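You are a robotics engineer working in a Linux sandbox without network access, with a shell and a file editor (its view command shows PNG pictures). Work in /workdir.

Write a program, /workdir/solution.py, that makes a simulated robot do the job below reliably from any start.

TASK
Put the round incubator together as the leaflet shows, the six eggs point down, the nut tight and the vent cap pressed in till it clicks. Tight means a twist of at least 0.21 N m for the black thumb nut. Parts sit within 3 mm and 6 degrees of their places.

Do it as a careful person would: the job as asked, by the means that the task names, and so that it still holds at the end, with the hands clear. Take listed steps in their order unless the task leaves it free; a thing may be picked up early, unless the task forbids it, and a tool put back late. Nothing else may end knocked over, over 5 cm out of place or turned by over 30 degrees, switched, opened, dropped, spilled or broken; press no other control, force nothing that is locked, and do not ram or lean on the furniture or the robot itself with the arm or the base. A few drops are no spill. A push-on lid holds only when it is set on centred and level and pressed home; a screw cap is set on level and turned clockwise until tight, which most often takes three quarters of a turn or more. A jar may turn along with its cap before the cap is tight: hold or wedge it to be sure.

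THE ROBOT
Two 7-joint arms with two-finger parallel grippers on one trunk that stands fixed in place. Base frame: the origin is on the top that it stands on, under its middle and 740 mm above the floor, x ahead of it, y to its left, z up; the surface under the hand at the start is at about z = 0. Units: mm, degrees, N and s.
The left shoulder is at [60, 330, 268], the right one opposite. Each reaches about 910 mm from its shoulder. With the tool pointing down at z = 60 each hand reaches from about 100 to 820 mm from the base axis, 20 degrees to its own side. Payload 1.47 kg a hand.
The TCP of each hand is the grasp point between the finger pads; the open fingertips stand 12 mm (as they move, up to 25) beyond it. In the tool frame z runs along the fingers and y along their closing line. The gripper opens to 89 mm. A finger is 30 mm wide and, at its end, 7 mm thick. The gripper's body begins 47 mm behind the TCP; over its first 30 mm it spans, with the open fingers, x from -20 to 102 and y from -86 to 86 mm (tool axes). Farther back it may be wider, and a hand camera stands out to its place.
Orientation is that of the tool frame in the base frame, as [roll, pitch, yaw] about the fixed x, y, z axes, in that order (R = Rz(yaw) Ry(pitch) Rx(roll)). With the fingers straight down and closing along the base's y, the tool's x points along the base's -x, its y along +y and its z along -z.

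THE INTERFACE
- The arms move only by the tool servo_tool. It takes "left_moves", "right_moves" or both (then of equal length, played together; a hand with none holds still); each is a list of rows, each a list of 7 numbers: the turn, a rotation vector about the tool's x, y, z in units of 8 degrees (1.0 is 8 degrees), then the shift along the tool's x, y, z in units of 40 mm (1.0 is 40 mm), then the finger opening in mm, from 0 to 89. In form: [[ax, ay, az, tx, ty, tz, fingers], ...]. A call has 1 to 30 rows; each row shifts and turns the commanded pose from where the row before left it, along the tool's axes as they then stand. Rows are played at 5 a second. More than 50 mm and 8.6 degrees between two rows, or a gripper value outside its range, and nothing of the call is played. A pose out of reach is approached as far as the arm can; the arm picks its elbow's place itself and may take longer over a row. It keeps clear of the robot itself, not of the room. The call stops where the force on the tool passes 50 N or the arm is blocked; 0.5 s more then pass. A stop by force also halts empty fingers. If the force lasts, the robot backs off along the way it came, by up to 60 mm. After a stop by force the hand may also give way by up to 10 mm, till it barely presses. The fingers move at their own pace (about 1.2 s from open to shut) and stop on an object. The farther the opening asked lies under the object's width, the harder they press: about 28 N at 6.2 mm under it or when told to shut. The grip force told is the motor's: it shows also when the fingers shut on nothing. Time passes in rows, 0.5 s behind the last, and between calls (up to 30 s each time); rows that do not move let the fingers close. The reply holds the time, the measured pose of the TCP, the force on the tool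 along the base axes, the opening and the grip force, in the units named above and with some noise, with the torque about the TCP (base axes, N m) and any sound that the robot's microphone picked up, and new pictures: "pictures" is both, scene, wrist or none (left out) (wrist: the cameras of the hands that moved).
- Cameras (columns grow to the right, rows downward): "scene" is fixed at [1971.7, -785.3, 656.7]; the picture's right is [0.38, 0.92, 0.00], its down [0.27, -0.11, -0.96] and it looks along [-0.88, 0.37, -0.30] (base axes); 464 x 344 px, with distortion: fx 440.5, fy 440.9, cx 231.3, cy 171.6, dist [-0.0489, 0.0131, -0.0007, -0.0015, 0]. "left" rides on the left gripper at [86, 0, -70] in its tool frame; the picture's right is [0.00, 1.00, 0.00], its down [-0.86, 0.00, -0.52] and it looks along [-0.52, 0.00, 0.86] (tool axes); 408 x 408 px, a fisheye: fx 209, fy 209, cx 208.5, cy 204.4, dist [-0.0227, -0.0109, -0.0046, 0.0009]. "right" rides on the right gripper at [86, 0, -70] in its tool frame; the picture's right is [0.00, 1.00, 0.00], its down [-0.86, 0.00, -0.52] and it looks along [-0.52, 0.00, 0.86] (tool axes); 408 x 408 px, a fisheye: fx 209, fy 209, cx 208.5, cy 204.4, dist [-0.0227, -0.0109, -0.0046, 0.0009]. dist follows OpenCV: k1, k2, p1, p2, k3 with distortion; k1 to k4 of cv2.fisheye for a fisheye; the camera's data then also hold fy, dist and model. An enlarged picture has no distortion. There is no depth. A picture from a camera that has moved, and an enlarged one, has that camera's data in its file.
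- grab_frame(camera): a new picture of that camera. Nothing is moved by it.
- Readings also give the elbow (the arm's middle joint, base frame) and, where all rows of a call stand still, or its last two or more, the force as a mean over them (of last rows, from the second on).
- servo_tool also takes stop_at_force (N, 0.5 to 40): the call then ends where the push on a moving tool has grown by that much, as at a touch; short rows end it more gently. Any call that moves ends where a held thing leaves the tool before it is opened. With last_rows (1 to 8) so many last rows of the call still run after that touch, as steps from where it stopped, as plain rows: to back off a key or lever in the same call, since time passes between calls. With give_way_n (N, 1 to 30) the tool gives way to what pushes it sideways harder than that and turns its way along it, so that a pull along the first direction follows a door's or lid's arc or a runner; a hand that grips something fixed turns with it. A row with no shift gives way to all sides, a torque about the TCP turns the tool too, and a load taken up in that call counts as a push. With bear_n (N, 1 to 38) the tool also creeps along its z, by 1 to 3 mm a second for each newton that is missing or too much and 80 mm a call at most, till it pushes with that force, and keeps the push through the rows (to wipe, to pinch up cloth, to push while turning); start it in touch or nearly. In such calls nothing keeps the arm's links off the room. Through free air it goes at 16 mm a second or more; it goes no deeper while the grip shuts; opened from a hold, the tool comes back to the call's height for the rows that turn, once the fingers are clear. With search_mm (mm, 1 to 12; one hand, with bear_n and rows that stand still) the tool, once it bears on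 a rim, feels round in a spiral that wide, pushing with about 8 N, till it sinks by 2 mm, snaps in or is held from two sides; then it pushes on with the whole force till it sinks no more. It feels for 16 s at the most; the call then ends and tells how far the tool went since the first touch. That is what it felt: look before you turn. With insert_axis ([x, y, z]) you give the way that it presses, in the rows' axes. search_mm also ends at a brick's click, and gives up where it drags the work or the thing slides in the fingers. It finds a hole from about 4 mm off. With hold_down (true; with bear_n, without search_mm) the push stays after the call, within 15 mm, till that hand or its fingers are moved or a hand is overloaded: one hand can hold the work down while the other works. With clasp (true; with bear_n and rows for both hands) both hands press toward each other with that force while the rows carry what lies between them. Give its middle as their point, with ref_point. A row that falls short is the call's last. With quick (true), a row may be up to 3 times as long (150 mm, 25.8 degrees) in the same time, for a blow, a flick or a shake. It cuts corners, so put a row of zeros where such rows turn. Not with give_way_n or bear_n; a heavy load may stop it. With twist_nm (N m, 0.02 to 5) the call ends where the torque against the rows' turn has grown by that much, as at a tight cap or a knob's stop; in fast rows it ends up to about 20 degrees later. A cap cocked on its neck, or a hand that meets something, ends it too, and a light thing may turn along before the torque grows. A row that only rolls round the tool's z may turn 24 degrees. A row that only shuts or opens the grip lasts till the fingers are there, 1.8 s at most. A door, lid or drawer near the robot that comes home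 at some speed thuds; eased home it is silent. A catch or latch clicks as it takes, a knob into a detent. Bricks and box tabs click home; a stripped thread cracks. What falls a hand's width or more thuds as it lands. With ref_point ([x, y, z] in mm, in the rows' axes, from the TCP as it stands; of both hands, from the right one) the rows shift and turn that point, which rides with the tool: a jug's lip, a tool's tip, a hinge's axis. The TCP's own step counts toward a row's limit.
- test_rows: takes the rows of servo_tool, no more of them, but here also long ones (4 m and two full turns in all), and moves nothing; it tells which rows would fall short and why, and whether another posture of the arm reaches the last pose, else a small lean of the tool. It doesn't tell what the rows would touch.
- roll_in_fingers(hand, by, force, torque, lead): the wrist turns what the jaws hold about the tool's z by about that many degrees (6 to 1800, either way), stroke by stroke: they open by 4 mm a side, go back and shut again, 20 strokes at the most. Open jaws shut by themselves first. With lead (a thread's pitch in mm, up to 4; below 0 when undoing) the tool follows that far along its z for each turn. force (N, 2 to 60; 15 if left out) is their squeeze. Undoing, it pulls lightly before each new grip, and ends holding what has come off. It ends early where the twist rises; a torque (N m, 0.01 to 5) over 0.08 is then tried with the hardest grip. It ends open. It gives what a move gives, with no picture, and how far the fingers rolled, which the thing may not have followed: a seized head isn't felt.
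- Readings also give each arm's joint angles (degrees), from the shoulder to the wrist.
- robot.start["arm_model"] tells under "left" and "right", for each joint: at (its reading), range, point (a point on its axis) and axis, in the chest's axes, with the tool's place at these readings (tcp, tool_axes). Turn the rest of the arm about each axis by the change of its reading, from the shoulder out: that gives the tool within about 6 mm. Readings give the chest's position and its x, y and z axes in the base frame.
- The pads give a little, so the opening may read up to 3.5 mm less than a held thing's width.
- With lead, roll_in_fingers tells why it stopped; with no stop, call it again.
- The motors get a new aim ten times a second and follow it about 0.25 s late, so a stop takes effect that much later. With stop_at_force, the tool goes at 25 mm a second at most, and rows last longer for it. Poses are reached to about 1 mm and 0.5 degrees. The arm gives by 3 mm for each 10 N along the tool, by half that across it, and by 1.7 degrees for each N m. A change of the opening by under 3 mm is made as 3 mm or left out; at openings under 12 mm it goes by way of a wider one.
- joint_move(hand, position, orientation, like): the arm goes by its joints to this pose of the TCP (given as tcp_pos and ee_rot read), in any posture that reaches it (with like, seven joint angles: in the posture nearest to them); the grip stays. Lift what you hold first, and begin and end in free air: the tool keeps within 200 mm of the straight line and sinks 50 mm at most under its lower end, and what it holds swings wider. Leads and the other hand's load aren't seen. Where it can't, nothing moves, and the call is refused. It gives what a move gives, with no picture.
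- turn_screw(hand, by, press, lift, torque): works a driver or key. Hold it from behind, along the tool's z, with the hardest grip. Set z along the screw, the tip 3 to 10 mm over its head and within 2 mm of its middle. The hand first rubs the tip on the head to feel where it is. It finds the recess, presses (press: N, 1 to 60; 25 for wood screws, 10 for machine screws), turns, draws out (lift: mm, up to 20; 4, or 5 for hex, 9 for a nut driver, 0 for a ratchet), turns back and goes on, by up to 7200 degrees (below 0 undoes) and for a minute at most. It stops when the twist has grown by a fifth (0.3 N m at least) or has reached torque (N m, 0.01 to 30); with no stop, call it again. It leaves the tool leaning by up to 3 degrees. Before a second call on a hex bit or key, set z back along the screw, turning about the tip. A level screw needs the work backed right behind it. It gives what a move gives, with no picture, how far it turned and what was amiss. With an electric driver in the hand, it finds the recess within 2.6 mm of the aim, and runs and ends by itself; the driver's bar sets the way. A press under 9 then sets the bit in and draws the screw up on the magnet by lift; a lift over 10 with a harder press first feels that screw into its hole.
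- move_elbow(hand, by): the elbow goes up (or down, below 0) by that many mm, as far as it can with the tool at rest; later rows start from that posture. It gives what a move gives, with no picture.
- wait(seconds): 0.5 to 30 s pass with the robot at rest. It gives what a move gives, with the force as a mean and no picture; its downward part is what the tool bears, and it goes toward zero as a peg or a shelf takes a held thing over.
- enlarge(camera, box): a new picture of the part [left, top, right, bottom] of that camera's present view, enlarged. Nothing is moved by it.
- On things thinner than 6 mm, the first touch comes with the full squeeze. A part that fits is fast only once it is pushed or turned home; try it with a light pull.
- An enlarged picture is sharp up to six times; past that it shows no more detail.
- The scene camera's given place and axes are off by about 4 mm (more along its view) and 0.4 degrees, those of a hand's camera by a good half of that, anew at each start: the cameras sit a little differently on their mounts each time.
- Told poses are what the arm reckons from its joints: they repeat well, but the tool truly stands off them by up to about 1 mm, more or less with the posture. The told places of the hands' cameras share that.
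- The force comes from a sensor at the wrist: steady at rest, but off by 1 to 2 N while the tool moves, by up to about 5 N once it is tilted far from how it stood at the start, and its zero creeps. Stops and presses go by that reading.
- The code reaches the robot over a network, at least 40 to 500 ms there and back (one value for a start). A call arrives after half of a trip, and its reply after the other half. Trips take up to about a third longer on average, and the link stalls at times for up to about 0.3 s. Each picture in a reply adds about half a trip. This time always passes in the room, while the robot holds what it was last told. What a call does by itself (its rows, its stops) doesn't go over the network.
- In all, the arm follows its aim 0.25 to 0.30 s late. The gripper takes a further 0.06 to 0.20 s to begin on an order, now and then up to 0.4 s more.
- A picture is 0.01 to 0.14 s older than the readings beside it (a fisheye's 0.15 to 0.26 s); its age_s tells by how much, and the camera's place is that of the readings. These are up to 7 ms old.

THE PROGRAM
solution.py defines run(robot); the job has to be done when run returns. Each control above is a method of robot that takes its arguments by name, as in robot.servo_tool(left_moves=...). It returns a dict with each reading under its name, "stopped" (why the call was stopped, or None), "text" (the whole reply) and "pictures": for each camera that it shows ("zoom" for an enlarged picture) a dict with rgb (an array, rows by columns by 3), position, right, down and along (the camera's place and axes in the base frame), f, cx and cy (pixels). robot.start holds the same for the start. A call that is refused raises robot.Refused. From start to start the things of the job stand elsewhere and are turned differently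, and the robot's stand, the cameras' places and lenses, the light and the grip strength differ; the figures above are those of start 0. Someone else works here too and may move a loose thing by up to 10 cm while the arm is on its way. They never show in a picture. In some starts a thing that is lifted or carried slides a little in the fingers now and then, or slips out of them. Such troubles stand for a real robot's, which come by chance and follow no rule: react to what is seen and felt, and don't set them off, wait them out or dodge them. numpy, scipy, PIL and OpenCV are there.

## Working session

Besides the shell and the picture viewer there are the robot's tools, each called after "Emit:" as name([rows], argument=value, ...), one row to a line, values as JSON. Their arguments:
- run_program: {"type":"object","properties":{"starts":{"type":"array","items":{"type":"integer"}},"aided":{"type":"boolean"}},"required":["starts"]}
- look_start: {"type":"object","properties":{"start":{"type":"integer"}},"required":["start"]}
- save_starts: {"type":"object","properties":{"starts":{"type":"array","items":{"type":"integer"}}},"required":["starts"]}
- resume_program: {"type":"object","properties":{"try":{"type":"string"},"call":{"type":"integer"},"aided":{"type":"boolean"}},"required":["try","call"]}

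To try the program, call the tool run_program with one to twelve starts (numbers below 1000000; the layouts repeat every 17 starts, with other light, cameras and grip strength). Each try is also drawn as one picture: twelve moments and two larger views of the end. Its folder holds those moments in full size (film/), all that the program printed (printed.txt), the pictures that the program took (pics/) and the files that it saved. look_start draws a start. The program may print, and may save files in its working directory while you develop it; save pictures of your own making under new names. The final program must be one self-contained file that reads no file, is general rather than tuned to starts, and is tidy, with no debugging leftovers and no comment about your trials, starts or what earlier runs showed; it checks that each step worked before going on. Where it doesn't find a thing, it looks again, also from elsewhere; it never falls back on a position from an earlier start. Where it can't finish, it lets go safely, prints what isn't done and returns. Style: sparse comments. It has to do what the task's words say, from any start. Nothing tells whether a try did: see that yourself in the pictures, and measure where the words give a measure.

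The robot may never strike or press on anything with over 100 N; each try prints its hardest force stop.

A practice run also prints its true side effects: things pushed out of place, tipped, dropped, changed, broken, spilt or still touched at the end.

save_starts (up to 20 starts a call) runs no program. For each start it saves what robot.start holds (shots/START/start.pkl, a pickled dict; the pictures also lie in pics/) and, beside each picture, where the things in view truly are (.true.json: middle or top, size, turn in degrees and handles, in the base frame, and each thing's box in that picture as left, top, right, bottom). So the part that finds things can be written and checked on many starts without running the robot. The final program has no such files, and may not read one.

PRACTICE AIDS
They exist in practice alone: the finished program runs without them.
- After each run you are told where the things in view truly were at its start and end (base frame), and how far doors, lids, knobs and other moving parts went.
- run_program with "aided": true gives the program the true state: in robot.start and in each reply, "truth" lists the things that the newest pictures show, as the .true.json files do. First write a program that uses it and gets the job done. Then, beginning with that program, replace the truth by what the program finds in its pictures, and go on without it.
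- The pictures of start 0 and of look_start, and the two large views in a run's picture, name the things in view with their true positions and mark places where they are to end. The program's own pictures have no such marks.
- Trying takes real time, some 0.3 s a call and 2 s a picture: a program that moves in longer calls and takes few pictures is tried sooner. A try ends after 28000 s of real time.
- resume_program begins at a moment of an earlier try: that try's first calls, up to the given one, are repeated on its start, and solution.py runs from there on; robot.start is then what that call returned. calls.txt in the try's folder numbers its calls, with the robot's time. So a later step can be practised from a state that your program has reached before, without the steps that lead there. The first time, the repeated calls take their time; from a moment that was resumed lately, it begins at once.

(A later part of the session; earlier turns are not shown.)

```bash
cd /workdir; cat src/10_geometry.py src/20_shapes.py src/30_world.py
```

```text
"""Puts the round incubator together: pots, carousel, thumb nut, eggs, dome and vent cap.

Poses are 4 x 4 matrices in the base frame; lengths are in mm and angles in degrees.
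"""
from contextlib import contextmanager, suppress
from copy import copy
from dataclasses import dataclass, field
from itertools import product

import cv2
import numpy as np
from scipy.ndimage import maximum_filter1d
from scipy.sparse import coo_matrix
from scipy.sparse.csgraph import dijkstra
from scipy.spatial import KDTree
from scipy.spatial.transform import Rotation, Slerp

HANDS = ("left", "right")


class Trouble(Exception):
    """A step did not work out."""


class Missing(Trouble):
    """A hand did not find a thing in its place."""

    def __init__(self, hand, thing):
        super().__init__(f"the {thing.name} is not where it was expected")
        self.hand, self.thing = hand, thing


# ---------------------------------------------------------------- geometry

def pose(rotation=np.eye(3), position=(0, 0, 0)):
    matrix = np.eye(4)
    matrix[:3, :3], matrix[:3, 3] = rotation, position
    return matrix


def shift(x=0.0, y=0.0, z=0.0):
    return pose(position=(x, y, z))


def turn(x=0.0, y=0.0, z=0.0):
    return pose(cv2.Rodrigues(np.radians([x, y, z]))[0])


def upward(poses, distance):
    return poses + np.multiply.outer(distance, shift(z=1) - np.eye(4))


def backward(poses, distance):
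    return poses @ shift(z=-distance)


def levelled(matrix):
    return shift(*matrix[:2, 3]) @ turn(z=bearing(matrix[:, 0]))


def inverse(matrix):
    return pose(matrix[:3, :3].T, -matrix[:3, :3].T @ matrix[:3, 3])


def apply(matrix, points):
    return np.asarray(points, float) @ np.swapaxes(matrix[..., :3, :3], -1, -2) + (
        matrix[:3, 3] if matrix.ndim == 2 else matrix[:, None, :3, 3])


def rotation_vector(matrix):
    return Rotation.from_matrix(matrix[:3, :3]).as_rotvec(degrees=True)


def nudged(matrix, change):
    """The pose shifted by change[:3] and turned about its own origin by change[3:], along the base axes."""
    return pose(turn(*change[3:6])[:3, :3] @ matrix[:3, :3], matrix[:3, 3] + change[:3])


def between(start, end, share):
    change = np.r_[end[:3, 3] - start[:3, 3], rotation_vector(end @ inverse(start))]
    return nudged(start, share * change)


def spaced(waypoints, stride, twirl=8.0):
    """The poses after the first along straight lines through the waypoints, at most so many mm and degrees apart."""
    path = []
    for start, end in zip(waypoints, waypoints[1:]):
        count = int(max(norm(end[:3, 3] - start[:3, 3]) / stride, norm(rotation_vector(inverse(start) @ end)) / twirl)) + 1
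        path += [between(start, end, (i + 1) / count) for i in range(count)]
    return path


def heading_of(tool):
    return bearing(-tool[:3, 1]) - 90


def pointing_down(heading, lean=0.0):
    """Tool orientation with the camera's side towards heading, leaning so that this side rises."""
    return turn(z=heading) @ turn(x=180) @ turn(y=lean)


def polar(radius, angle, z=0.0):
    radius, angle, z = np.broadcast_arrays(radius, np.radians(angle), z)
    return np.stack([radius * np.cos(angle), radius * np.sin(angle), z], -1).astype(float)


def bearing(vector):
    return np.degrees(np.arctan2(vector[1], vector[0]))


def wrapped(angle, period=360):
    return (angle + period / 2) % period - period / 2


def tilt_of(matrix):
    return np.degrees(np.arccos(np.clip(matrix[2, 2], -1, 1)))


def norm(vector):
    return np.linalg.norm(vector, axis=-1)


def differ(a, b, distance, angle):
    return norm(a[:3, 3] - b[:3, 3]) > distance or norm(rotation_vector(inverse(a) @ b)) > angle


def gap(a, b):
    """Horizontal distance between two poses."""
    return norm(a[:2, 3] - b[:2, 3])


# ---------------------------------------------------------------- the parts

@dataclass
class Kind:
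    colour: str
    outline: list                   # (radius, height) of the coloured body of revolution
    rims: list                      # (radius, height, x, y) of sharp circles that are seen from above
    solids: list                    # (x, y, inner radius, outer radius, bottom, top, rounding)
    width: float = 0                # where it is gripped
    opening: float = 0
    squeeze: float = 6
    tips: tuple = (0, 0)            # height of the fingertips on it in an upright and in a leaning grasp
    lead: float = 8                 # how far over its seat it meets its guide
    sag: float = 14                 # room that is left under it in case it slides in the fingers
    turns: int = 0                  # how many of its turns look alike; 0 for all
    lies: tuple = ()                # the tilts at which it can lie on its side

    @property
    def middle(self):
        heights = [z for _, z in self.outline] or [0]
        return np.array([0, 0, (min(heights) + max(heights)) / 2])

    @property
    def radius(self):
        return max((r for r, _ in self.outline), default=0)

    @property
    def extent(self):
        return max(solid[3] for solid in self.solids)

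    @property
    def release(self):
        return (self.width + self.opening) / 2

    def resting(self, turned, x=0.0, y=0.0):
        """The pose in which it rests on the table, turned as given and with its middle over a place."""
        height = self.radius if 45 < tilt_of(turned) < 135 else self.middle[2]
        return pose(turned[:3, :3], (x, y, height)) @ shift(*-self.middle)


RINGS = [polar(52, a)[:2] for a in (0, 120, 240)]
CUPS = [polar(58, a)[:2] for a in range(0, 360, 60)]
WELLS = list(product((-66, 0, 66), (-33, 33)))
EGG = [(20.94 * np.sin(t) * (1 + 0.13 * np.cos(t)), max(0, 26.3 + 28.7 * np.cos(t))) for t in np.linspace(0.05, 2.83, 19)]

KINDS = {
    "base": Kind("teal", [(100.3, 0), (100.3, 56)],
                 [(95.85, 54.4, 0, 0), (18.8, 41.2, 0, 0)] + [(26.15, 21.5, *c) for c in RINGS],
                 [(0, 0, 0, 100, 0, 14, 0), (0, 0, 89, 100, 0, 48, 0), (0, 0, 95, 100, 0, 56, 0),
                  (0, 0, 0, 19, 0, 42, 0), (0, 0, 0, 7, 0, 70, 0), (0, 0, 0, 3, 70, 92, 0)]
                 + [(*c, 22, 26, 0, 21.5, 0) for c in RINGS] + [(102, y, 0, 16, 0, 46, 0) for y in (-24, 0, 24)],
                 turns=3),
    "pot": Kind("blue", [(19.4, 0), (21.08, 1.2), (21.08, 25)], [(21.08, 25, 0, 0), (18, 25, 0, 0)],
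                [(0, 0, 0, 21, 0, 25, 0)], width=42, opening=60, tips=(11, 4), lies=(90,)),
    "carousel": Kind("orange", [(85.1, 0), (85.1, 4)],
                     [(15.2, 34, 0, 0)] + [(r, 26, *c) for c in CUPS for r in (21.1, 25.8)],
                     [(0, 0, 0, 85, 0, 4, 0), (0, 0, 0, 15, 0, 34, 0)]
                     + [(*c, 20, 25.7, 20, 26, 0) for c in CUPS] + [(*c, 0, 20, 0, 20, 0) for c in CUPS],
                     width=30, opening=37.5, squeeze=7, tips=(18, 18), lead=28, turns=6),
    "nut": Kind("black", [(10.7, 0), (15.3, 7.55), (15.3, 16.5), (13.6, 18)], [(3.3, 18, 0, 0)],
                [(0, 0, 0, 15.6, 0, 18, 0)], width=30.4, opening=48, tips=(5, 3), lead=10, lies=(90,)),
    "egg": Kind("egg", EGG, [], [(0, 0, 0, 21, 9, 55, 21), (0, 0, 0, 14, 0, 28, 14)],
                width=41.5, opening=60, tips=(24, 17.2), lead=12, sag=6, lies=(84, 99)),
    "dome": Kind("teal", [(24.1, 75), (24.1, 95)], [(24.1, 95, 0, 0), (17.05, 95, 0, 0), (15.55, 93.5, 0, 0)],
                 [(0, 0, 0, 94.5, 0, 48, 0), (0, 0, 0, 94.5, 5, 75, 35), (0, 0, 15.4, 24, 72, 95, 0)],
                 width=48, opening=66, squeeze=8, tips=(77.5, 77)),
    "cap": Kind("red", [(15, 0), (20.05, 10), (20.05, 24), (18, 26)], [(20.05, 24, 0, 0)],
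                [(0, 0, 0, 15, 0, 10, 0), (0, 0, 0, 20, 10, 26, 0)], width=40, opening=58, tips=(12.5, 6), lies=(90,)),
    "holder": Kind("pale", [], [(r, 26, *c) for c in WELLS for r in (21.1, 25.8)],
                   [(*c, 19, 26, 0, 26, 0) for c in WELLS]),
}
SEATS = {
    "pot": [shift(*c, 13.5) for c in RINGS],
    "carousel": [shift(z=42) @ turn(z=30)],
    "nut": [shift(z=82)],
    "egg": [shift(*polar(58, angle, 46)) for angle in range(30, 360, 60)],
    "dome": [shift(z=48)],
    "cap": [shift(z=135)],
}
GUIDES = {"pot": "base", "carousel": "base", "nut": "carousel", "egg": "carousel", "dome": "carousel", "cap": "dome"}
COUNTS = {"base": 1, "carousel": 1, "dome": 1, "pot": 3, "cap": 1, "nut": 1, "egg": 6}

# The leaflet's stand, seen from the side as (y, z): the front edge, the board's top and the foot's rear edge.
STAND = np.array([(-96.5, 1.5), (53, 265), (96.5, 1.5)])
STAND_HALF_WIDTH = 210
STAND_OPENING = 56


@dataclass(eq=False)
class Thing:
    name: str
    pose: np.ndarray
    seat: np.ndarray = None                         # its pose in the base's frame, once it is mounted
    refused: list = field(default_factory=list)     # tool poses that did not work where it lies now

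    @property
    def kind(self):
        return KINDS[self.name]

    @property
    def middle(self):
        return apply(self.pose, self.kind.middle)

    @property
    def stance(self):
        tilt = tilt_of(self.pose)
        return "upright" if tilt < 30 else "lying" if tilt < 150 else "upside down"


# ---------------------------------------------------------------- the robot

def fingertip(opening):
    """How far the fingertips stand beyond the TCP."""
    return np.sqrt(55 ** 2 - (35.5 - (89 - opening) / 2) ** 2) - 30


def gripper_balls(opening):
    """Balls (x, y, z, radius) that fill the gripper, in the tool frame."""
    tip, half = fingertip(opening), opening / 2
    side = [(x, half + 3.5, tip - z, 3.5) for x in (-12, -4, 4, 12) for z in (3.5, 11, 20, 33)]
    side += [(x, half + 8, tip - z, 5) for x in (-4, 4) for z in (16, 27)]
    side += [(0, half + 13, tip - 44, 14), (0, half + 26, tip - 61, 15), (0, half / 2 + 32, tip / 2 - 76, 16),
             (4, 26, -72, 26), (3, 24, -98, 32), (0, 14, -124, 38)]
    side += [(x, y, -53, 8) for x in (-13, 22) for y in (14, 42)] + [(-50, 12, z, 7) for z in (-76, -103)]
    middle = [(0, 0, -75, 28), (-40, 0, -90, 17), (0, 0, -150, 44), (88, 0, -72, 22), (58, 0, -100, 12)]
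    return np.array(side + [(x, -y, z, r) for x, y, z, r in side] + middle, float)


def carried_balls(thing, grasp):
    """Balls that fill a thing, in the frame of the tool that holds it at grasp."""
    balls = []
    for x, y, _, outer, bottom, top, rounding in thing.kind.solids:
        radius = max(rounding, min(outer, top - bottom, 12) / 2)
        ring = polar(outer - radius, np.arange(0, 360, max(12, 500 / outer) if outer > radius else 360))
        balls += [(*(p + (x, y, bottom + radius)), radius) for p in ring]
    balls = np.array(balls)
    return np.c_[apply(inverse(thing.pose @ grasp) @ upward(thing.pose, -thing.kind.sag), balls[:, :3]), balls[:, 3]]


MAST = np.array([(0, 0, 0, 48, 0, 46, 0)] + [(x, 0, 0, 32, 40, 112, 0) for x in (15, -30, -75)]
                + [(x, y, 0, 20, 85, 120, 0) for x in (30, 58) for y in (-14, 14)]
                + [(-15 - 0.27 * (z - 100), 0, 0, 24, z - 24, z + 24, 24) for z in range(125, 800, 35)], float)


class Arm:
    """Kinematics of one arm."""

    def __init__(self, model, start):
        chest = pose(np.array(start["chest axes"]).T, start["chest position"])
        self.rest = np.array(model["at"], float)
        self.limits = np.array(model["range"], float)
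        self.points = apply(chest, model["point"])
        self.axes = np.array(model["axis"]) @ chest[:3, :3].T
        self.axes /= norm(self.axes)[:, None]
        self.tool = chest @ pose(Rotation.from_matrix(np.array(model["tool_axes"]).T).as_matrix(), model["tcp"])
        self.shoulder = self.points[0]
        self.column = np.array([(*self.shoulder[:2], 0, 64, 0, 14, 0), (*self.shoulder[:2], 0, 50, 0, 200, 0),
                                (*self.shoulder[:2], 0, 75, 190, 340, 50)])

    def forward(self, joints):
        """The joints' points and axes, and the tool's pose."""
        rotation, offset = np.eye(3), np.zeros(3)
        points, axes = np.empty((7, 3)), np.empty((7, 3))
        for i, angle in enumerate(np.radians(joints - self.rest)):
            points[i], axes[i] = rotation @ self.points[i] + offset, rotation @ self.axes[i]
            rotation = rotation @ cv2.Rodrigues(self.axes[i] * angle)[0]
            offset = points[i] - rotation @ self.points[i]
        return points, axes, pose(rotation, offset) @ self.tool

    def solve(self, target, joints, free=1.0, steps=12):
        """The nearest joint angles that reach the pose, or None."""
        for _ in range(steps):
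            points, axes, tool = self.forward(joints)
            twist = cv2.Rodrigues(target[:3, :3] @ tool[:3, :3].T)[0].ravel()
            error = np.r_[target[:3, 3] - tool[:3, 3], 300 * twist]
            if norm(error) < 0.5:
                inside = (joints > self.limits[:, 0] + 8) & (joints < self.limits[:, 1] - 8)
                return joints if inside.all() and joints[3] > 26 else None
            jacobian = np.vstack([np.cross(axes, tool[:3, 3] - points).T, 300 * axes.T]) * free
            change = np.degrees(jacobian.T @ np.linalg.solve(jacobian @ jacobian.T + 25 * np.eye(6), error))
            joints = joints + change * min(1, 20 / np.abs(change).max())
        return None

    def posture(self, target, swivel=0.0):
        """Joint angles for the pose with the elbow up, swung aside by swivel."""
        wrist = apply(target, (0, 0, -247)) - self.shoulder
        if norm(wrist) > 730:
            return None
        heading, sense = bearing(wrist), np.sign(self.axes[0, 2])
        roll = wrapped(heading - heading_of(target))
        guess = np.array([heading * sense - swivel, 20, swivel, 90, 0, 65, roll * sense])
        return self.solve(target, guess, np.array([1, 1, 0, 1, 1, 1, 1]), 30)

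    def follow(self, joints, path):
        """The joint angles along a finely spaced path, or None."""
        passed = []
        for target in path:
            joints = self.solve(target, joints)
            if joints is None:
                return None
            passed.append(joints)
        return passed

    def link_balls(self, joints):
        """Balls that fill the links, from the wrist back to the shoulder."""
        points, axes, _ = self.forward(joints)
        shoulder, elbow, wrist, flange = points[[0, 3, 4, 6]]
        up = axes[4] * np.sign(axes[4] @ (elbow - wrist))
        back = axes[6] * np.sign(axes[6] @ (wrist - flange))
        balls = [(*(flange + back * d), 46) for d in (35, 85)] + [(*wrist, 60)]
        balls += [(*(wrist + up * d - axes[5] * 55), 44) for d in (0, 60)]
        balls += [(*(wrist + up * d), 50) for d in (60, 120, 180, 240)] + [(*elbow, 85), (*(elbow - axes[3] * 70), 62)]
        balls += [(*(points[2] + (shoulder - points[2]) * s), 65) for s in (0.1, 0.35, 0.6, 0.85)]
        balls += [(*(shoulder + (points[2] - shoulder) * s + axes[1] * aside), 62) for s, aside in ((0.35, 60), (0, 75))]
        return np.array(balls)


# ---------------------------------------------------------------- the room

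def solid_distances(solids, points):
    """Distance of each point from each upright ring with rounded edges."""
    x, y, inner, outer, bottom, top, rounding = solids.T.astype(np.float32)
    points = points.astype(np.float32)[..., None]
    radial = np.hypot(points[..., 0, :] - x, points[..., 1, :] - y)
    across = np.maximum(radial - outer + rounding, np.where(inner > 0, inner - radial, -np.inf))
    along = np.maximum(points[..., 2, :] - top, bottom - points[..., 2, :]) + rounding
    return np.hypot(np.maximum(across, 0), np.maximum(along, 0)) + np.minimum(np.maximum(across, along), 0) - rounding


def stand_distances(stand, points):
    """Distance of each point from the leaflet's board, its foot and the struts between them."""
    local = apply(inverse(stand), points)
    front, top, rear = STAND
    corners = [(front, top), (front, rear), (front + 0.65 * (top - front), rear)]
    distances = []
    for (a, b), half_width in zip(corners, (STAND_HALF_WIDTH, STAND_HALF_WIDTH, 130)):
        share = np.clip((local[..., 1:] - a) @ (b - a) / norm(b - a) ** 2, 0, 1)
        across = norm(local[..., 1:] - a - share[..., None] * (b - a))
        distances.append(np.hypot(across, np.maximum(np.abs(local[..., 0]) - half_width, 0)))
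    return np.min(distances, 0) - 2


def solids_of(thing):
    solids = np.array(thing.kind.solids, float)
    centres = apply(thing.pose, np.c_[solids[:, :2], solids[:, 4:6].mean(1)])
    half = (solids[:, 5] - solids[:, 4]) / 2
    if tilt_of(thing.pose) > 20:
        half = solids[:, 3] = np.maximum(half, solids[:, 3])
    return np.c_[centres[:, :2], solids[:, 2:4], centres[:, 2] - half, centres[:, 2] + half, solids[:, 6]]


def balls_as_solids(balls):
    x, y, z, radius = balls.T
    return np.c_[x, y, 0 * x, radius, z - radius, z + radius, radius]


def placed(balls, tool):
    """Balls in the tool frame, carried to one pose or to several."""
    centres = apply(np.asarray(tool), balls[:, :3])
    return np.concatenate([centres, np.broadcast_to(balls[:, 3:], centres.shape[:-1] + (1,))], -1)


class Obstacles:
    """What one hand has to keep clear of."""

    def __init__(self, things, stand, fixed, own):
        self.things = np.vstack([solids_of(t) for t in things] + [np.empty((0, 7))])
        self.stand, self.fixed, self.own = stand, fixed, own

    def room(self, balls, own=True, table=True):
        """The free space around each ball."""
        points = balls[..., :3]
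        low, high = points.reshape(-1, 3).min(0) - 140, points.reshape(-1, 3).max(0) + 140
        solids = np.vstack([self.things, self.fixed] + [self.own] * own)
        near = (np.abs(solids[:, :2] - (low + high)[:2] / 2) < (high - low)[:2] / 2 + solids[:, 3:4]).all(1)
        solids = solids[near & (solids[:, 5] > low[2])]
        room = np.minimum(points[..., 0] + 190, 200)
        if table:
            room = np.minimum(room, points[..., 2])
        if len(solids):
            room = np.minimum(room, solid_distances(solids, points).min(-1))
        if self.stand is not None:
            room = np.minimum(room, stand_distances(self.stand, points) - 4)
        return room - balls[..., 3]

    def tool_room(self, balls, tools):
        """The free space around the balls of a tool at each of its poses."""
        return self.room(placed(balls, tools)).min(-1)

    def arm_room(self, arm, postures):
        balls = np.array([arm.link_balls(joints) for joints in postures])
        return min(self.room(balls, own=False).min(), self.room(balls[:, :4]).min())
```

```bash
cd /workdir; cat src/60_rig.py src/70_planning.py
```

```text
# ---------------------------------------------------------------- the controls

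class Rig:
    """The robot's controls in terms of poses and pictures."""

    def __init__(self, robot):
        self.robot, self.readings = robot, robot.start
        self.arms = {hand: Arm(robot.start["arm_model"][hand], robot.start) for hand in HANDS}
        self.eyes = {camera: Eye() for camera in (*HANDS, "scene")}
        self.lenses = {hand: Lens(robot.start["pictures"][hand], self.eyes[hand], self.tool(hand)) for hand in HANDS}
        self.opening = dict.fromkeys(HANDS, 89.0)

    def call(self, control, **arguments):
        try:
            reply = getattr(self.robot, control)(**arguments)
        except self.robot.Refused as refusal:
            raise Trouble(f"{control} was refused: {refusal}") from refusal
        self.readings = {**self.readings, **reply}
        return reply

    def read(self, hand, name):
        return np.array(self.readings[f"{hand}_{name}"], float)

    def tool(self, hand):
        rotation = Rotation.from_euler("xyz", self.read(hand, "ee_rot"), degrees=True)
        return pose(rotation.as_matrix(), self.read(hand, "tcp_pos"))

    def joints(self, hand):
        return self.read(hand, "joint angles")

    def width(self, hand):
        return float(self.read(hand, "gripper_width"))

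    def gripping(self, hand):
        return self.read(hand, "grip_force") > 4 and self.width(hand) > 15

    def rows(self, hand, path):
        steps = [inverse(a) @ b for a, b in zip([self.tool(hand), *path], path)]
        return [[*(rotation_vector(step) / 8).tolist(), *(step[:3, 3] / 40).tolist(), float(self.opening[hand])]
                for step in steps]

    def move(self, hand, *waypoints, stride=45.0, twirl=8.0, **options):
        """Goes straight from waypoint to waypoint; gives the last reply."""
        rows = self.rows(hand, spaced([self.tool(hand), *waypoints], stride, twirl))
        rows.append([0.0] * 6 + rows[-1][6:])
        for first in range(0, len(rows), 30):
            reply = self.call("servo_tool", **{f"{hand}_moves": rows[first:first + 30]}, **options)
            if reply["stopped"] or "out of reach" in reply["text"]:
                break
        return reply

    def go(self, hand, *waypoints, within=3.0, **options):
        """Moves through free air, and makes sure that the tool has arrived."""
        end = waypoints[-1]
        for _ in range(3):
            stopped = self.move(hand, *waypoints, **options)["stopped"]
            miss = norm(self.tool(hand)[:3, 3] - end[:3, 3]) + norm(rotation_vector(inverse(end) @ self.tool(hand)))
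            if stopped or miss > 25:
                raise Trouble(f"the {hand} hand did not get through: {stopped or 'out of reach'}")
            if miss < within:
                return
            waypoints = [end]
        if miss > within + 3:
            raise Trouble(f"the {hand} hand falls short")

    def creep(self, hand, step, twist=0.0):
        """Shifts the commanded pose a little along the base axes and turns it about the tool's z; gives the reply."""
        row = [0.0, 0.0, twist / 24, *(self.tool(hand)[:3, :3].T @ step / 120).tolist(), float(self.opening[hand])]
        return self.call("servo_tool", **{f"{hand}_moves": [row] * 3})

    def can_follow(self, hand, path):
        path = path[::-1][::len(path) // 30 + 1][::-1]
        return f"{hand} hand would fall short" not in self.call("test_rows", **{f"{hand}_moves": self.rows(hand, path)})

    def swing(self, hand, target, like):
        """Goes by the joints, high over the table."""
        orientation = Rotation.from_matrix(target[:3, :3]).as_euler("xyz", degrees=True)
        reply = self.call("joint_move", hand=hand, position=target[:3, 3].tolist(), orientation=orientation.tolist(),
                          like=like.tolist())
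        if reply["stopped"]:
            raise Trouble(f"the {hand} arm was stopped: {reply['stopped']}")

    def grip(self, hand, opening):
        self.opening[hand] = opening
        self.call("servo_tool", **{f"{hand}_moves": [[0.0] * 6 + [float(opening)]]})
        return self.width(hand)

    def body(self, hand):
        """Balls that fill an arm and its gripper."""
        return np.vstack([self.arms[hand].link_balls(self.joints(hand)),
                          placed(gripper_balls(self.width(hand)), self.tool(hand))])

    def frame(self, hand):
        """A hand camera's whole view, without the robot."""
        picture = Picture(self.call("grab_frame", camera=hand)["pictures"][hand], self.eyes[hand], self.tool(hand))
        picture.hide_solids(MAST)
        for side, arm in self.arms.items():
            picture.hide_gripper(self.tool(side), self.width(side))
            picture.hide_balls(arm.link_balls(self.joints(side))[7 * (side == hand):])
            picture.hide_solids(arm.column)
        picture.learn_cast()
        return picture

    def zoom(self, hand, centre, radius):
        """An enlarged view of a ball of space, without the fingers."""
        lens = self.lenses[hand]
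        centre = apply(lens.tool @ inverse(self.tool(hand)), centre)
        size = np.array(lens.data["rgb"].shape[1::-1])
        half = np.clip(lens.data["f"] * np.arctan(radius * lens.scale(centre) / lens.data["f"]), 34, 125)
        middle = np.clip(lens.project(centre), half, size - half)
        box = np.r_[middle - half, middle + half].round().astype(int).tolist()
        data = self.call("enlarge", camera=hand, box=box)["pictures"]["zoom"]
        picture = Picture(data, self.eyes[hand], self.tool(hand))
        picture.hide_gripper(self.tool(hand), self.width(hand))
        return picture


# ---------------------------------------------------------------- planning

HIGH = 400          # at this height the hands are clear of everything on the table
BACK_OFF = 75       # from here a hand looks at what it is about to grip
CELL = 15           # the spacing of the places through which ways are sought


@dataclass
class Plan:
    """How one hand takes a thing to a goal."""
    thing: Thing
    hand: str
    grasp: np.ndarray       # the tool in the thing's frame
    entry: tuple            # the pose that the hand comes down from, and the arm's posture there
    path: list
    goal: np.ndarray        # the thing's pose at the end
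    final: bool


def grips(thing):
    """Tool poses that grip a thing across its axis."""
    kind, frame, leans = thing.kind, thing.pose, (0, 12, 24, 36, 45, 53, 60, -12, -24, -36)
    if thing.stance == "upside down":
        frame = frame @ shift(*2 * kind.middle) @ turn(x=180)
    axes, headings = pose(frame[:3, :3]), range(30, 360, 60) if kind.turns else range(0, 360, 15)
    if thing.stance == "lying":
        axes, headings, leans = np.eye(4), bearing(frame[:, 2]) + np.array([0, 180]), range(-42, 61, 6)
    tools = []
    for heading, lean in product(headings, leans):
        sine, cosine = np.sin(np.radians(lean)), np.cos(np.radians(lean))
        pad = np.array([-8 * sine, 0, fingertip(kind.width) - 6 - 4 * abs(sine)])
        height = np.interp(abs(lean), (0, 55), kind.tips) + (6 + 4 * abs(sine)) * cosine + (15 - 8 * abs(sine)) * abs(sine)
        if thing.stance == "lying" and thing.name != "egg":
            height = kind.middle[2] + 3
        tools.append(shift(*apply(frame, (0, 0, height))) @ axes @ pointing_down(heading, lean) @ shift(*-pad))
    return np.array(tools)


def lean_of(tools):
    return np.degrees(np.arccos(np.clip(-tools[..., 2, 2], -1, 1)))


def strain(arm, tools):
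    """How awkward tool poses are for an arm."""
    wrists = apply(tools, [(0, 0, -247)])[:, 0] - arm.shoulder
    stretch = norm(wrists)
    roll = np.abs(wrapped(bearing(wrists.T) - bearing(-tools[:, :3, 1].T) + 90))
    awkward = (np.maximum(stretch - 640, 0) / 3 + np.maximum(275 - stretch, 0) / 3 + stretch / 100 + roll / 40
               + np.maximum(roll - 130, 0) / 3)
    return np.where((stretch > 728) | (stretch < 240) | (roll > 162), np.inf, awkward)


def crowding(obstacles, opening, tools, way_out):
    """How tight it is around open fingers at the tool poses and on their way out."""
    balls = gripper_balls(opening)
    tight = np.where(obstacles.tool_room(balls, tools) < 0.5, np.inf, 0.0)
    if np.isfinite(tight).any():
        free = np.isfinite(tight)
        room = np.min([obstacles.tool_room(balls, way_out(tools[free], d)) for d in (9, 25, 50, BACK_OFF)], 0)
        tight[free] = np.where(room < 1.5, np.inf, 90 / np.clip(room, 1, 9) - 10)
    return tight


def passable(arm, obstacles, joints, path):
    """The arm's posture at the end of a path along which its links stay clear, or None."""
    postures = arm.follow(joints, path)
    return postures[-1] if postures and obstacles.arm_room(arm, postures) > 6 else None


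def way_up(arm, obstacles, joints, start, opening):
    """A straight way from start to a pose high over the table: that pose and the posture there, or None."""
    inward = np.r_[arm.shoulder[:2] - start[:2, 3], 0] / norm(arm.shoulder[:2] - start[:2, 3])
    aside, balls = np.cross(inward, (0, 0, 1)), gripper_balls(opening)
    least = min(8, obstacles.tool_room(balls, start) - 1)
    for pull, swerve in sorted(product((0, 70, 140, 220, -80), (0, -90, 90, -180, 180)), key=norm):
        top = shift(*(pull * inward + swerve * aside + (0, 0, HIGH - start[2, 3]))) @ start
        path = spaced([start, top], 30)
        if strain(arm, top[None])[0] < 35 and obstacles.tool_room(balls, path).min() > least:
            posture = passable(arm, obstacles, joints, path)
            if posture is not None:
                return top, posture
    return None


def poses_between(arm, start, end):
    """The tool at table height at start, at end and at places around them, turned more like the nearer one."""
    ends = np.array([start[:3, 3], end[:3, 3]]) * (1, 1, 0)
    places = plane(ends.min(0) - 225, ends.max(0) + 225, CELL, 0).reshape(-1, 3)
    places = places[norm(places[:, None] - ends).sum(1) < norm(ends[1] - ends[0]) + 400]
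    distances = norm(places[:, None] - ends) + 0.01
    places, shares = np.vstack([ends, places]), np.r_[0, 1, distances[:, 0] / distances.sum(1)]
    rolls = [wrapped(heading_of(tool) - bearing(tool[:3, 3] - arm.shoulder)) for tool in (start, end)]
    leans = Slerp((0, 1), Rotation.from_matrix([(turn(z=-heading_of(tool)) @ tool)[:3, :3] for tool in (start, end)]))
    headings = bearing((places - arm.shoulder).T) + np.interp(shares, (0, 1), rolls)
    tools = np.tile(np.eye(4), (len(places), 1, 1))
    tools[:, :3, :3] = (Rotation.from_rotvec(np.outer(headings, (0, 0, 1)), degrees=True) * leans(shares)).as_matrix()
    tools[:, :3, 3] = places
    return tools


def clear_heights(obstacles, balls, tools):
    """How far each tool pose has to be lifted to be clear of the table, and how much more for the things on it."""
    spheres = placed(balls, tools)
    least = 13.1 - (spheres[..., 2] - spheres[..., 3]).min(1)
    more = 256.0 * (obstacles.tool_room(balls, upward(tools, least)) < 13)
    blocked = np.flatnonzero(more)
    for step in (128, 64, 32, 16, 8, 4):
        more[blocked] -= step * (obstacles.tool_room(balls, upward(tools, least + more - step)[blocked]) > 13)
    return least - 5, more


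def cheapest_route(places, tolls):
    """The indices of neighbouring places that lead from the first to the second, or None."""
    a, b = KDTree(places[:, :2]).query_pairs(1.5 * CELL, output_type="ndarray").T
    steps = places[a] - places[b]
    costs = (norm(steps[:, :2]) + 0.1) * (tolls[a] + tolls[b]) + np.abs(steps[:, 2])
    _, onward = dijkstra(coo_matrix((costs, (a, b)), (len(places),) * 2), False, 1, return_predecessors=True)
    route = [0]
    while route[-1] >= 0 and route[-1] != 1:
        route.append(onward[route[-1]])
    return route if route[-1] == 1 else None


def way_across(arm, obstacles, joints, start, end, hand_balls, load_balls, hover):
    """A path that carries something to a pose over end, around things rather than over them; or None."""
    balls, tools = np.vstack([hand_balls, load_balls]), poses_between(arm, start, end)
    least, more = clear_heights(obstacles, balls, tools)
    heights = least + more
    heights[1] = max(heights[1], end[2, 3] + hover)
    awkward = np.where(more < 256, 1 + strain(arm, upward(tools, heights)) / 30, np.inf)
    for caution in (0.07, 0.003):
        route = cheapest_route(upward(tools, heights)[:, :3, 3], awkward + caution * more)
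        if not route:
            break
        path = list(upward(tools[route], maximum_filter1d(heights[route], 3)))
        if (obstacles.tool_room(balls, spaced(path, 15)).min() > 4
                and obstacles.tool_room(hand_balls, spaced([start, path[0]], 15) + spaced([end, path[-1]], 15)).min() > 1
                and passable(arm, obstacles, joints, spaced([start, *path[:-1:2], path[-1], end], 45, 15)) is not None):
            return path
    return None


def way_in(arm, obstacles, tool, opening):
    """How the arm gets down to a grip: its posture there and its entry; or None."""
    for swivel in (0, -25, 25, -50, 50):
        joints = arm.posture(tool, swivel)
        hover = backward(tool, BACK_OFF)
        posture = None if joints is None else passable(arm, obstacles, joints, [tool, *spaced([tool, hover], 40)])
        entry = None if posture is None else way_up(arm, obstacles, posture, hover, opening)
        if entry:
            return joints, entry
    return None


def handy_goals(arm, obstacles, thing, tool, goals, extras):
    """The few best goals for a thing that is held with the tool at this pose."""
    ends = goals @ inverse(thing.pose) @ tool
    costs = extras + strain(arm, ends) + np.abs(wrapped(bearing(ends[:, :3, 1].T) - bearing(tool[:, 1]))) / 60
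    costs[(lean_of(ends) > 70) | (np.abs(ends[:, 2, 1] - tool[2, 1]) > 0.2 + abs(tool[2, 1]))] = np.inf
    order = [i for i in np.argsort(costs)[:160] if np.isfinite(costs[i])]
    costs = costs[order] + crowding(obstacles, thing.kind.release, ends[order], upward) if order else []
    return [goals[order[i]] for i in np.argsort(costs)[:4] if np.isfinite(costs[i])]


def way_to(arm, obstacles, thing, tool, joints, goals):
    """The path to the first of the goals to which a held thing can be carried, and that goal; or None."""
    grasp = inverse(thing.pose) @ tool
    for goal in goals:
        there = arm.solve(goal @ grasp, joints, steps=40)
        if there is None or obstacles.arm_room(arm, [there]) < 6:
            continue
        path = way_across(arm, obstacles, joints, tool, goal @ grasp, gripper_balls(thing.kind.width),
                          carried_balls(thing, grasp), thing.kind.lead + 20)
        if path:
            return path, goal
    return None


def plan_move(bench, thing, goals, extras, most_lean, final):
    """The handiest way to take a thing to one of the goals, each of which has an extra cost; or None."""
    kind, tools, choices = thing.kind, grips(thing), []
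    upright = lean_of(inverse(thing.pose) @ tools)
    for hand, arm in bench.rig.arms.items():
        costs = strain(arm, tools) + lean_of(tools) / 3 + (tools[:, 2, 0] < -0.1) * lean_of(tools) / 6
        costs += min(strain(arm, goals @ pointing_down(0)[None] @ shift(z=-30)))
        costs += max(0, 340 - norm(thing.middle[:2] - arm.shoulder[:2] * (1, -1))) / 6 + max(
            0, 160 - thing.middle[0]) / 6 * (thing.middle[1] * arm.shoulder[1] < 0)
        costs[upright > most_lean] = np.inf
        for bad_hand, bad in thing.refused:
            likeness = norm((tools - bad)[:, :3, :3].reshape(-1, 9))
            costs += np.where(likeness < 0.1, np.inf, np.interp(likeness, (0.2, 1), (40, 6))) if bad_hand == hand else 0
        usable = np.flatnonzero(np.isfinite(costs))
        if len(usable):
            costs[usable] += crowding(bench.obstacles(hand), kind.opening, tools[usable], backward) + final * upright[usable] / 3
        choices += [(costs[i], hand, i) for i in usable if np.isfinite(costs[i])]

    for _, hand, index in sorted(choices)[:70]:
        arm, obstacles, tool = bench.rig.arms[hand], bench.obstacles(hand, thing), tools[index]
        handy = handy_goals(arm, obstacles, thing, tool, goals, extras)
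        approach = handy and way_in(arm, obstacles, tool, kind.opening)
        way = approach and way_to(arm, obstacles, thing, tool, approach[0], handy)
        if way:
            return Plan(thing, hand, inverse(thing.pose) @ tool, approach[1], *way, final)
    return None


def stand_grips(stand):
    """Tool poses that grip the top edge of the leaflet's board."""
    edge = stand.pose @ shift(0, *STAND[1]) @ turn(x=bearing(STAND[1] - STAND[0]) - 90)
    return np.array([edge @ shift(x) @ pointing_down(heading, lean)
                     for x, heading, lean in product(range(-120, 121, 15), (0, 180), range(0, 46, 9))])


def plan_stand_move(bench, goals):
    """The handiest way to lift the leaflet's stand to one of the first goals, held near its middle; or None."""
    stand, tools, choices = bench.stand, stand_grips(bench.stand), []
    grasps = inverse(stand.pose) @ tools
    for (hand, arm), (rank, goal) in product(bench.rig.arms.items(), enumerate(goals[:25])):
        costs = (np.maximum(strain(arm, upward(tools, 15)), strain(arm, upward(goal @ grasps, 15))) / 4
                 + np.abs(grasps[:, 0, 3]) / 5 + rank / 3)
        choices += [(costs[i], hand, i, rank) for i in np.flatnonzero(np.isfinite(costs))]
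    for _, hand, index, rank in sorted(choices)[:300]:
        arm, obstacles, tool, end = bench.rig.arms[hand], bench.obstacles(hand), tools[index], goals[rank] @ grasps[index]
        path = upward(np.array([tool, goals[rank] @ inverse(levelled(stand.pose)) @ tool, end]), 18)
        approach = obstacles.tool_room(gripper_balls(STAND_OPENING), tool) > 2 and way_in(arm, obstacles, tool, STAND_OPENING)
        if approach and arm.follow(approach[0], spaced([tool, *path, end], 20)):
            return Plan(stand, hand, grasps[index], approach[1], list(path), goals[rank], False)
    return None
```

```bash
cd /workdir; cat src/80_bench.py
```

```text
# ---------------------------------------------------------------- what is known of the table

def outlook(arm, inward, radius, lean):
    """A pose high over the table, at a bearing towards the other arm and a distance from the shoulder."""
    heading = -inward * np.sign(arm.shoulder[1])
    return shift(*(polar(radius, heading, HIGH) + arm.shoulder * (1, 1, 0))) @ pointing_down(heading, lean)


PARKED = (-10, 310, 0)
BERTH = 55          # how far the robot keeps its arms from each other
AIMS = ("mount", "stand up", "tip over", "set down")


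class Bench:
    """The things on the table, and the plans for moving them."""

    def __init__(self, rig):
        self.rig = rig
        self.things, self.stand, self.table = [], None, None
        self.mistakes = []          # things as they were thought to lie where they were then not found

    def named(self, name):
        return [thing for thing in self.things if thing.name == name]

    def mounted(self, *names):
        return [thing for name in names for thing in self.named(name) if thing.seat is not None]

    @property
    def base(self):
        return self.named("base")[0]

    def obstacles(self, hand, without=None):
        """What a hand has to avoid while the other one is parked."""
        other = self.rig.arms[HANDS[hand == "left"]]
        parked = outlook(other, *PARKED)
        body = np.vstack([other.link_balls(other.posture(parked)), placed(gripper_balls(89), parked)[-5:]])
        fixed = np.vstack([MAST, other.column + (0, 0, 0, 25, 0, 0, 0), balls_as_solids(body + (0, 0, 0, BERTH))])
        things = [thing for thing in self.things if thing is not without]
        return Obstacles(things, self.stand and self.stand.pose, fixed, self.rig.arms[hand].column)

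    def blockers(self, thing, without=None):
        """The opaque solids around a thing."""
        solids = np.vstack([MAST[:8]] + [solids_of(other)[-1 if other.name == "dome" else 0:]
                                         for other in self.things if other not in (thing, without)])
        return solids[norm(solids[:, :2] - thing.pose[:2, 3]) < solids[:, 3] + thing.kind.radius + 80]

    def free_seats(self, thing):
        return [seat for seat in SEATS[thing.name] if all(gap(seat, other.seat) > 20 for other in self.mounted(thing.name))]

    def free_places(self, thing):
        """Places on the bare table from where a hand can take the thing to the base, each with a cost."""
        radius = thing.kind.extent
        places = self.table.grid[::4, ::4][self.table.inside[::4, ::4] > max(radius + 35, 90)]
        handy = np.zeros(len(places), bool)
        for arm in self.rig.arms.values():
            if norm((self.base.pose[:3, 3] - arm.shoulder)[:2]) < 600:
                handy |= np.abs(norm((places - arm.shoulder)[:, :2]) - 450) < 190
        places = places[handy & (places[:, 0] > 180)]
        obstacles = self.obstacles("left", thing)
        room = obstacles.room(np.c_[places + (0, 0, 20), np.full(len(places), radius)], table=False)
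        costs = (norm(places - thing.pose[:3, 3]) + norm(places - self.base.pose[:3, 3]) / 2) / 25 + 700 / np.clip(room, 1, 70)
        costs -= (thing.stance != "upright") * np.minimum(room, 130) / 8
        chosen = []
        for i in np.argsort(costs):
            if room[i] > 14 and len(chosen) < 14 and all(norm(places[i] - place) > 50 for _, place in chosen):
                chosen.append((costs[i], places[i]))
        return chosen

    def goals(self, thing, aim):
        """The poses in which a thing is mounted, stood up, tipped on its side or set down as it is, and their costs."""
        if aim == "mount":
            angles = range(0, 360, 360 // (thing.kind.turns or 24))
            goals = [(self.base.pose @ seat @ turn(z=angle), gap(self.base.pose @ seat, thing.pose) / 60)
                     for seat in self.free_seats(thing) for angle in angles]
        else:
            ways = {"stand up": [np.eye(4)],
                    "tip over": [turn(y=90) @ turn(z=spin) for spin in range(0, 360, 15)] * (thing.stance == "upside down"),
                    "set down": [thing.pose] * (thing.stance != "upright")}[aim]
            stances = [turn(z=angle) @ thing.kind.resting(way) for way in ways for angle in range(0, 360, 15)]
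            goals = [(shift(*place) @ stance, cost) for cost, place in self.free_places(thing) for stance in stances]
        return [np.array(column) for column in zip(*goals)]

    def plan(self, things):
        """A plan that mounts one of the things, or else sets it down so that it is easier to take; or None."""
        stages = ("mount", 25), ("stand up", 61), ("mount", 61), ("tip over", 145), ("set down", 180)
        for (aim, lean), thing in product(stages, sorted(things, key=lambda thing: gap(thing.pose, self.base.pose))):
            goals = self.goals(thing, aim)
            plan = goals and plan_move(self, thing, *goals, lean, aim == "mount")
            if plan:
                return plan
        return None

    def plan_onward(self, hand, thing, aims):
        """A plan for what the hand already holds."""
        arm, obstacles, tool = self.rig.arms[hand], self.obstacles(hand, thing), self.rig.tool(hand)
        for aim in aims:
            goals = self.goals(thing, aim)
            handy = goals and handy_goals(arm, obstacles, thing, tool, *goals)
            way = handy and way_to(arm, obstacles, thing, tool, self.rig.joints(hand), handy)
            if way:
                return Plan(thing, hand, inverse(thing.pose) @ tool, (), *way, aim == "mount")
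        raise Trouble(f"no way onward with the {thing.name} was found")

    def stand_places(self, home=None):
        """Clear places for the leaflet's stand, the best first: close to home, or else well aside."""
        start, aside = self.stand.pose, home is None
        faces = stand_points(30)[0]
        foot = apply(start, faces[faces[:, 2] < 3])
        hollows = foot[foot[:, 2] > 22] * (1, 1, 0)       # a part may be hidden here
        solids = np.vstack([solids_of(thing) for thing in self.things] + [MAST[:1]]
                           + [arm.column for arm in self.rig.arms.values()])

        def room(stand):
            return stand_distances(stand, solids[:, :3] * (1, 1, 0)) - solids[:, 3]

        home, places = levelled(start if aside else home), []
        for goal in around(home, 240, 20, range(-45, 46, 15)) if aside else around(home, 30, 10):
            depth, free = self.table.depth(apply(goal, faces)).min(), room(goal).min()
            if free > 12 and (depth > -35 or not aside) and all(
                    (room(between(start, goal, share)) > np.minimum(room(start) - 25, 0)).all() for share in (0.25, 0.5, 0.75)):
                comfort = 3 * min(free, 90) + 2 * min(depth, 0) + np.minimum(stand_distances(goal, hollows), 90).sum() / 4
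                places.append((gap(goal, home) + norm(rotation_vector(inverse(home) @ goal)) - aside * comfort, goal))
        return [goal for _, goal in sorted(places, key=lambda place: place[0])]

    def on_base(self, thing):
        return norm(thing.middle[:2] - self.base.pose[:2, 3]) < 92 + thing.kind.extent

    def examine(self, thing, pictures):
        """Finds out how a loose thing rests, and where exactly; gives the share of its edges that are met."""
        if self.on_base(thing):
            return fit(thing, pictures, tumbling(thing, 1.5, 3), (4, 3, 2, 1.5, 1, 0.7))
        wells = [apply(holder.pose, (*well, 0)) for holder in self.named("holder") for well in WELLS]
        if thing.name == "egg" and any(norm(well[:2] - thing.middle[:2]) < 16 for well in wells):
            return match_in_well(thing, pictures)
        return match_on_table(thing, pictures)

    def book(self, thing):
        """Notes a thing as mounted if it sits in one of its seats."""
        for seat in self.free_seats(thing):
            if norm(apply(self.base.pose @ seat, thing.kind.middle) - thing.middle) < 4 and tilt_of(thing.pose) < 5.5:
                thing.seat, thing.pose = seat, self.base.pose @ seat

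    def follow(self, reference):
        """Moves the base and all that is mounted on it along with one of these parts."""
        base = reference.pose @ inverse(reference.seat)
        for thing in self.mounted(*KINDS):
            thing.pose = upward(base, -base[2, 3]) @ thing.seat

    def sightings(self, name, views, others, count, rotation=np.eye(3), **region):
        """The likeliest things of a kind that the views show beside the others."""
        found = []
        for score, place in spots(name, views, self.table, others, count=count + 2, **region):
            if score > 0.35:
                thing = Thing(name, pose(rotation, place))
                score += match(thing, views, turned=True)
                score -= 0.15 * sum(old.name == name and gap(old.pose, thing.pose) < 12 for old in self.mistakes)
                found.append((score, thing))
        return [thing for score, thing in sorted(found, key=lambda pair: -pair[0])[:count] if score > 0.8]

    def take_stock(self, pictures):
        """Finds the stand and all that is not mounted yet in views of the whole table."""
        self.table = Table(pictures)
        self.stand = find_stand(pictures, self.table, self.stand)
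        views = [picture.without(self.stand) for picture in pictures]
        self.things = [thing for thing in self.things if thing.seat is not None]
        for name, count in COUNTS.items():
            if missing := count - len(self.named(name)):
                self.things += self.sightings(name, views, self.things, missing)
            if name == "dome":
                self.things += filter(None, [find_holder(views, self.table, self.things)])

    def refine(self, pictures):
        """Measures everything in the same views again, now that the cameras are known better."""
        if self.stand:
            fit_stand(self.stand, pictures)
        views = [picture.without(self.stand) for picture in pictures]
        for thing in self.things:
            if thing.name == "egg":
                self.examine(thing, views)
            elif thing.name not in ("base", "holder"):
                match(thing, views)

    def find_base(self, pictures):
        """Looks for the base around its last place, by its uppermost large part; gives whether it was found."""
        top = self.mounted("base", "carousel", "dome")[-1]
        views = [picture.without(self.stand) for picture in pictures]
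        for seen in self.sightings(top.name, views, [], 1, top.pose[:3, :3], centre=top.pose[:3, 3], reach=190):
            top.pose = seen.pose
            self.follow(top)
            return True
        return False

    def find_on_table(self, thing, picture):
        """Looks for a thing around its last place; gives whether it was found."""
        views, others = [picture.without(self.stand)], [other for other in self.things if other is not thing]
        for seen in self.sightings(thing.name, views, others, 1, centre=thing.middle * (1, 1, 0), reach=190):
            if not self.on_base(seen) and self.examine(seen, views) > 0.45:
                thing.pose, thing.refused = seen.pose, thing.refused * int(gap(thing.pose, seen.pose) < 5)
                return True
        return False

    def find_on_base(self, thing, pictures):
        """Looks for a thing that may have fallen onto the base; gives whether it was found."""
        wide = [picture for picture in pictures if picture.wide]
        others = [other for other in self.named(thing.name) if other is not thing]
        score, place = max((spots(thing.name, wide, self.table, others, (*self.base.pose[:2, 3], level), 150, 1)[0]
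                            for level in range(0, 140, 6)), key=lambda spot: spot[0])
        seen = Thing(thing.name, shift(*place))
        for picture in pictures:
            picture.blockers = self.blockers(seen, thing)
        if score < 0.35 or match_any_way(seen, pictures) < 0.45:
            return False
        thing.pose = seen.pose
        self.book(thing)
        return True
```

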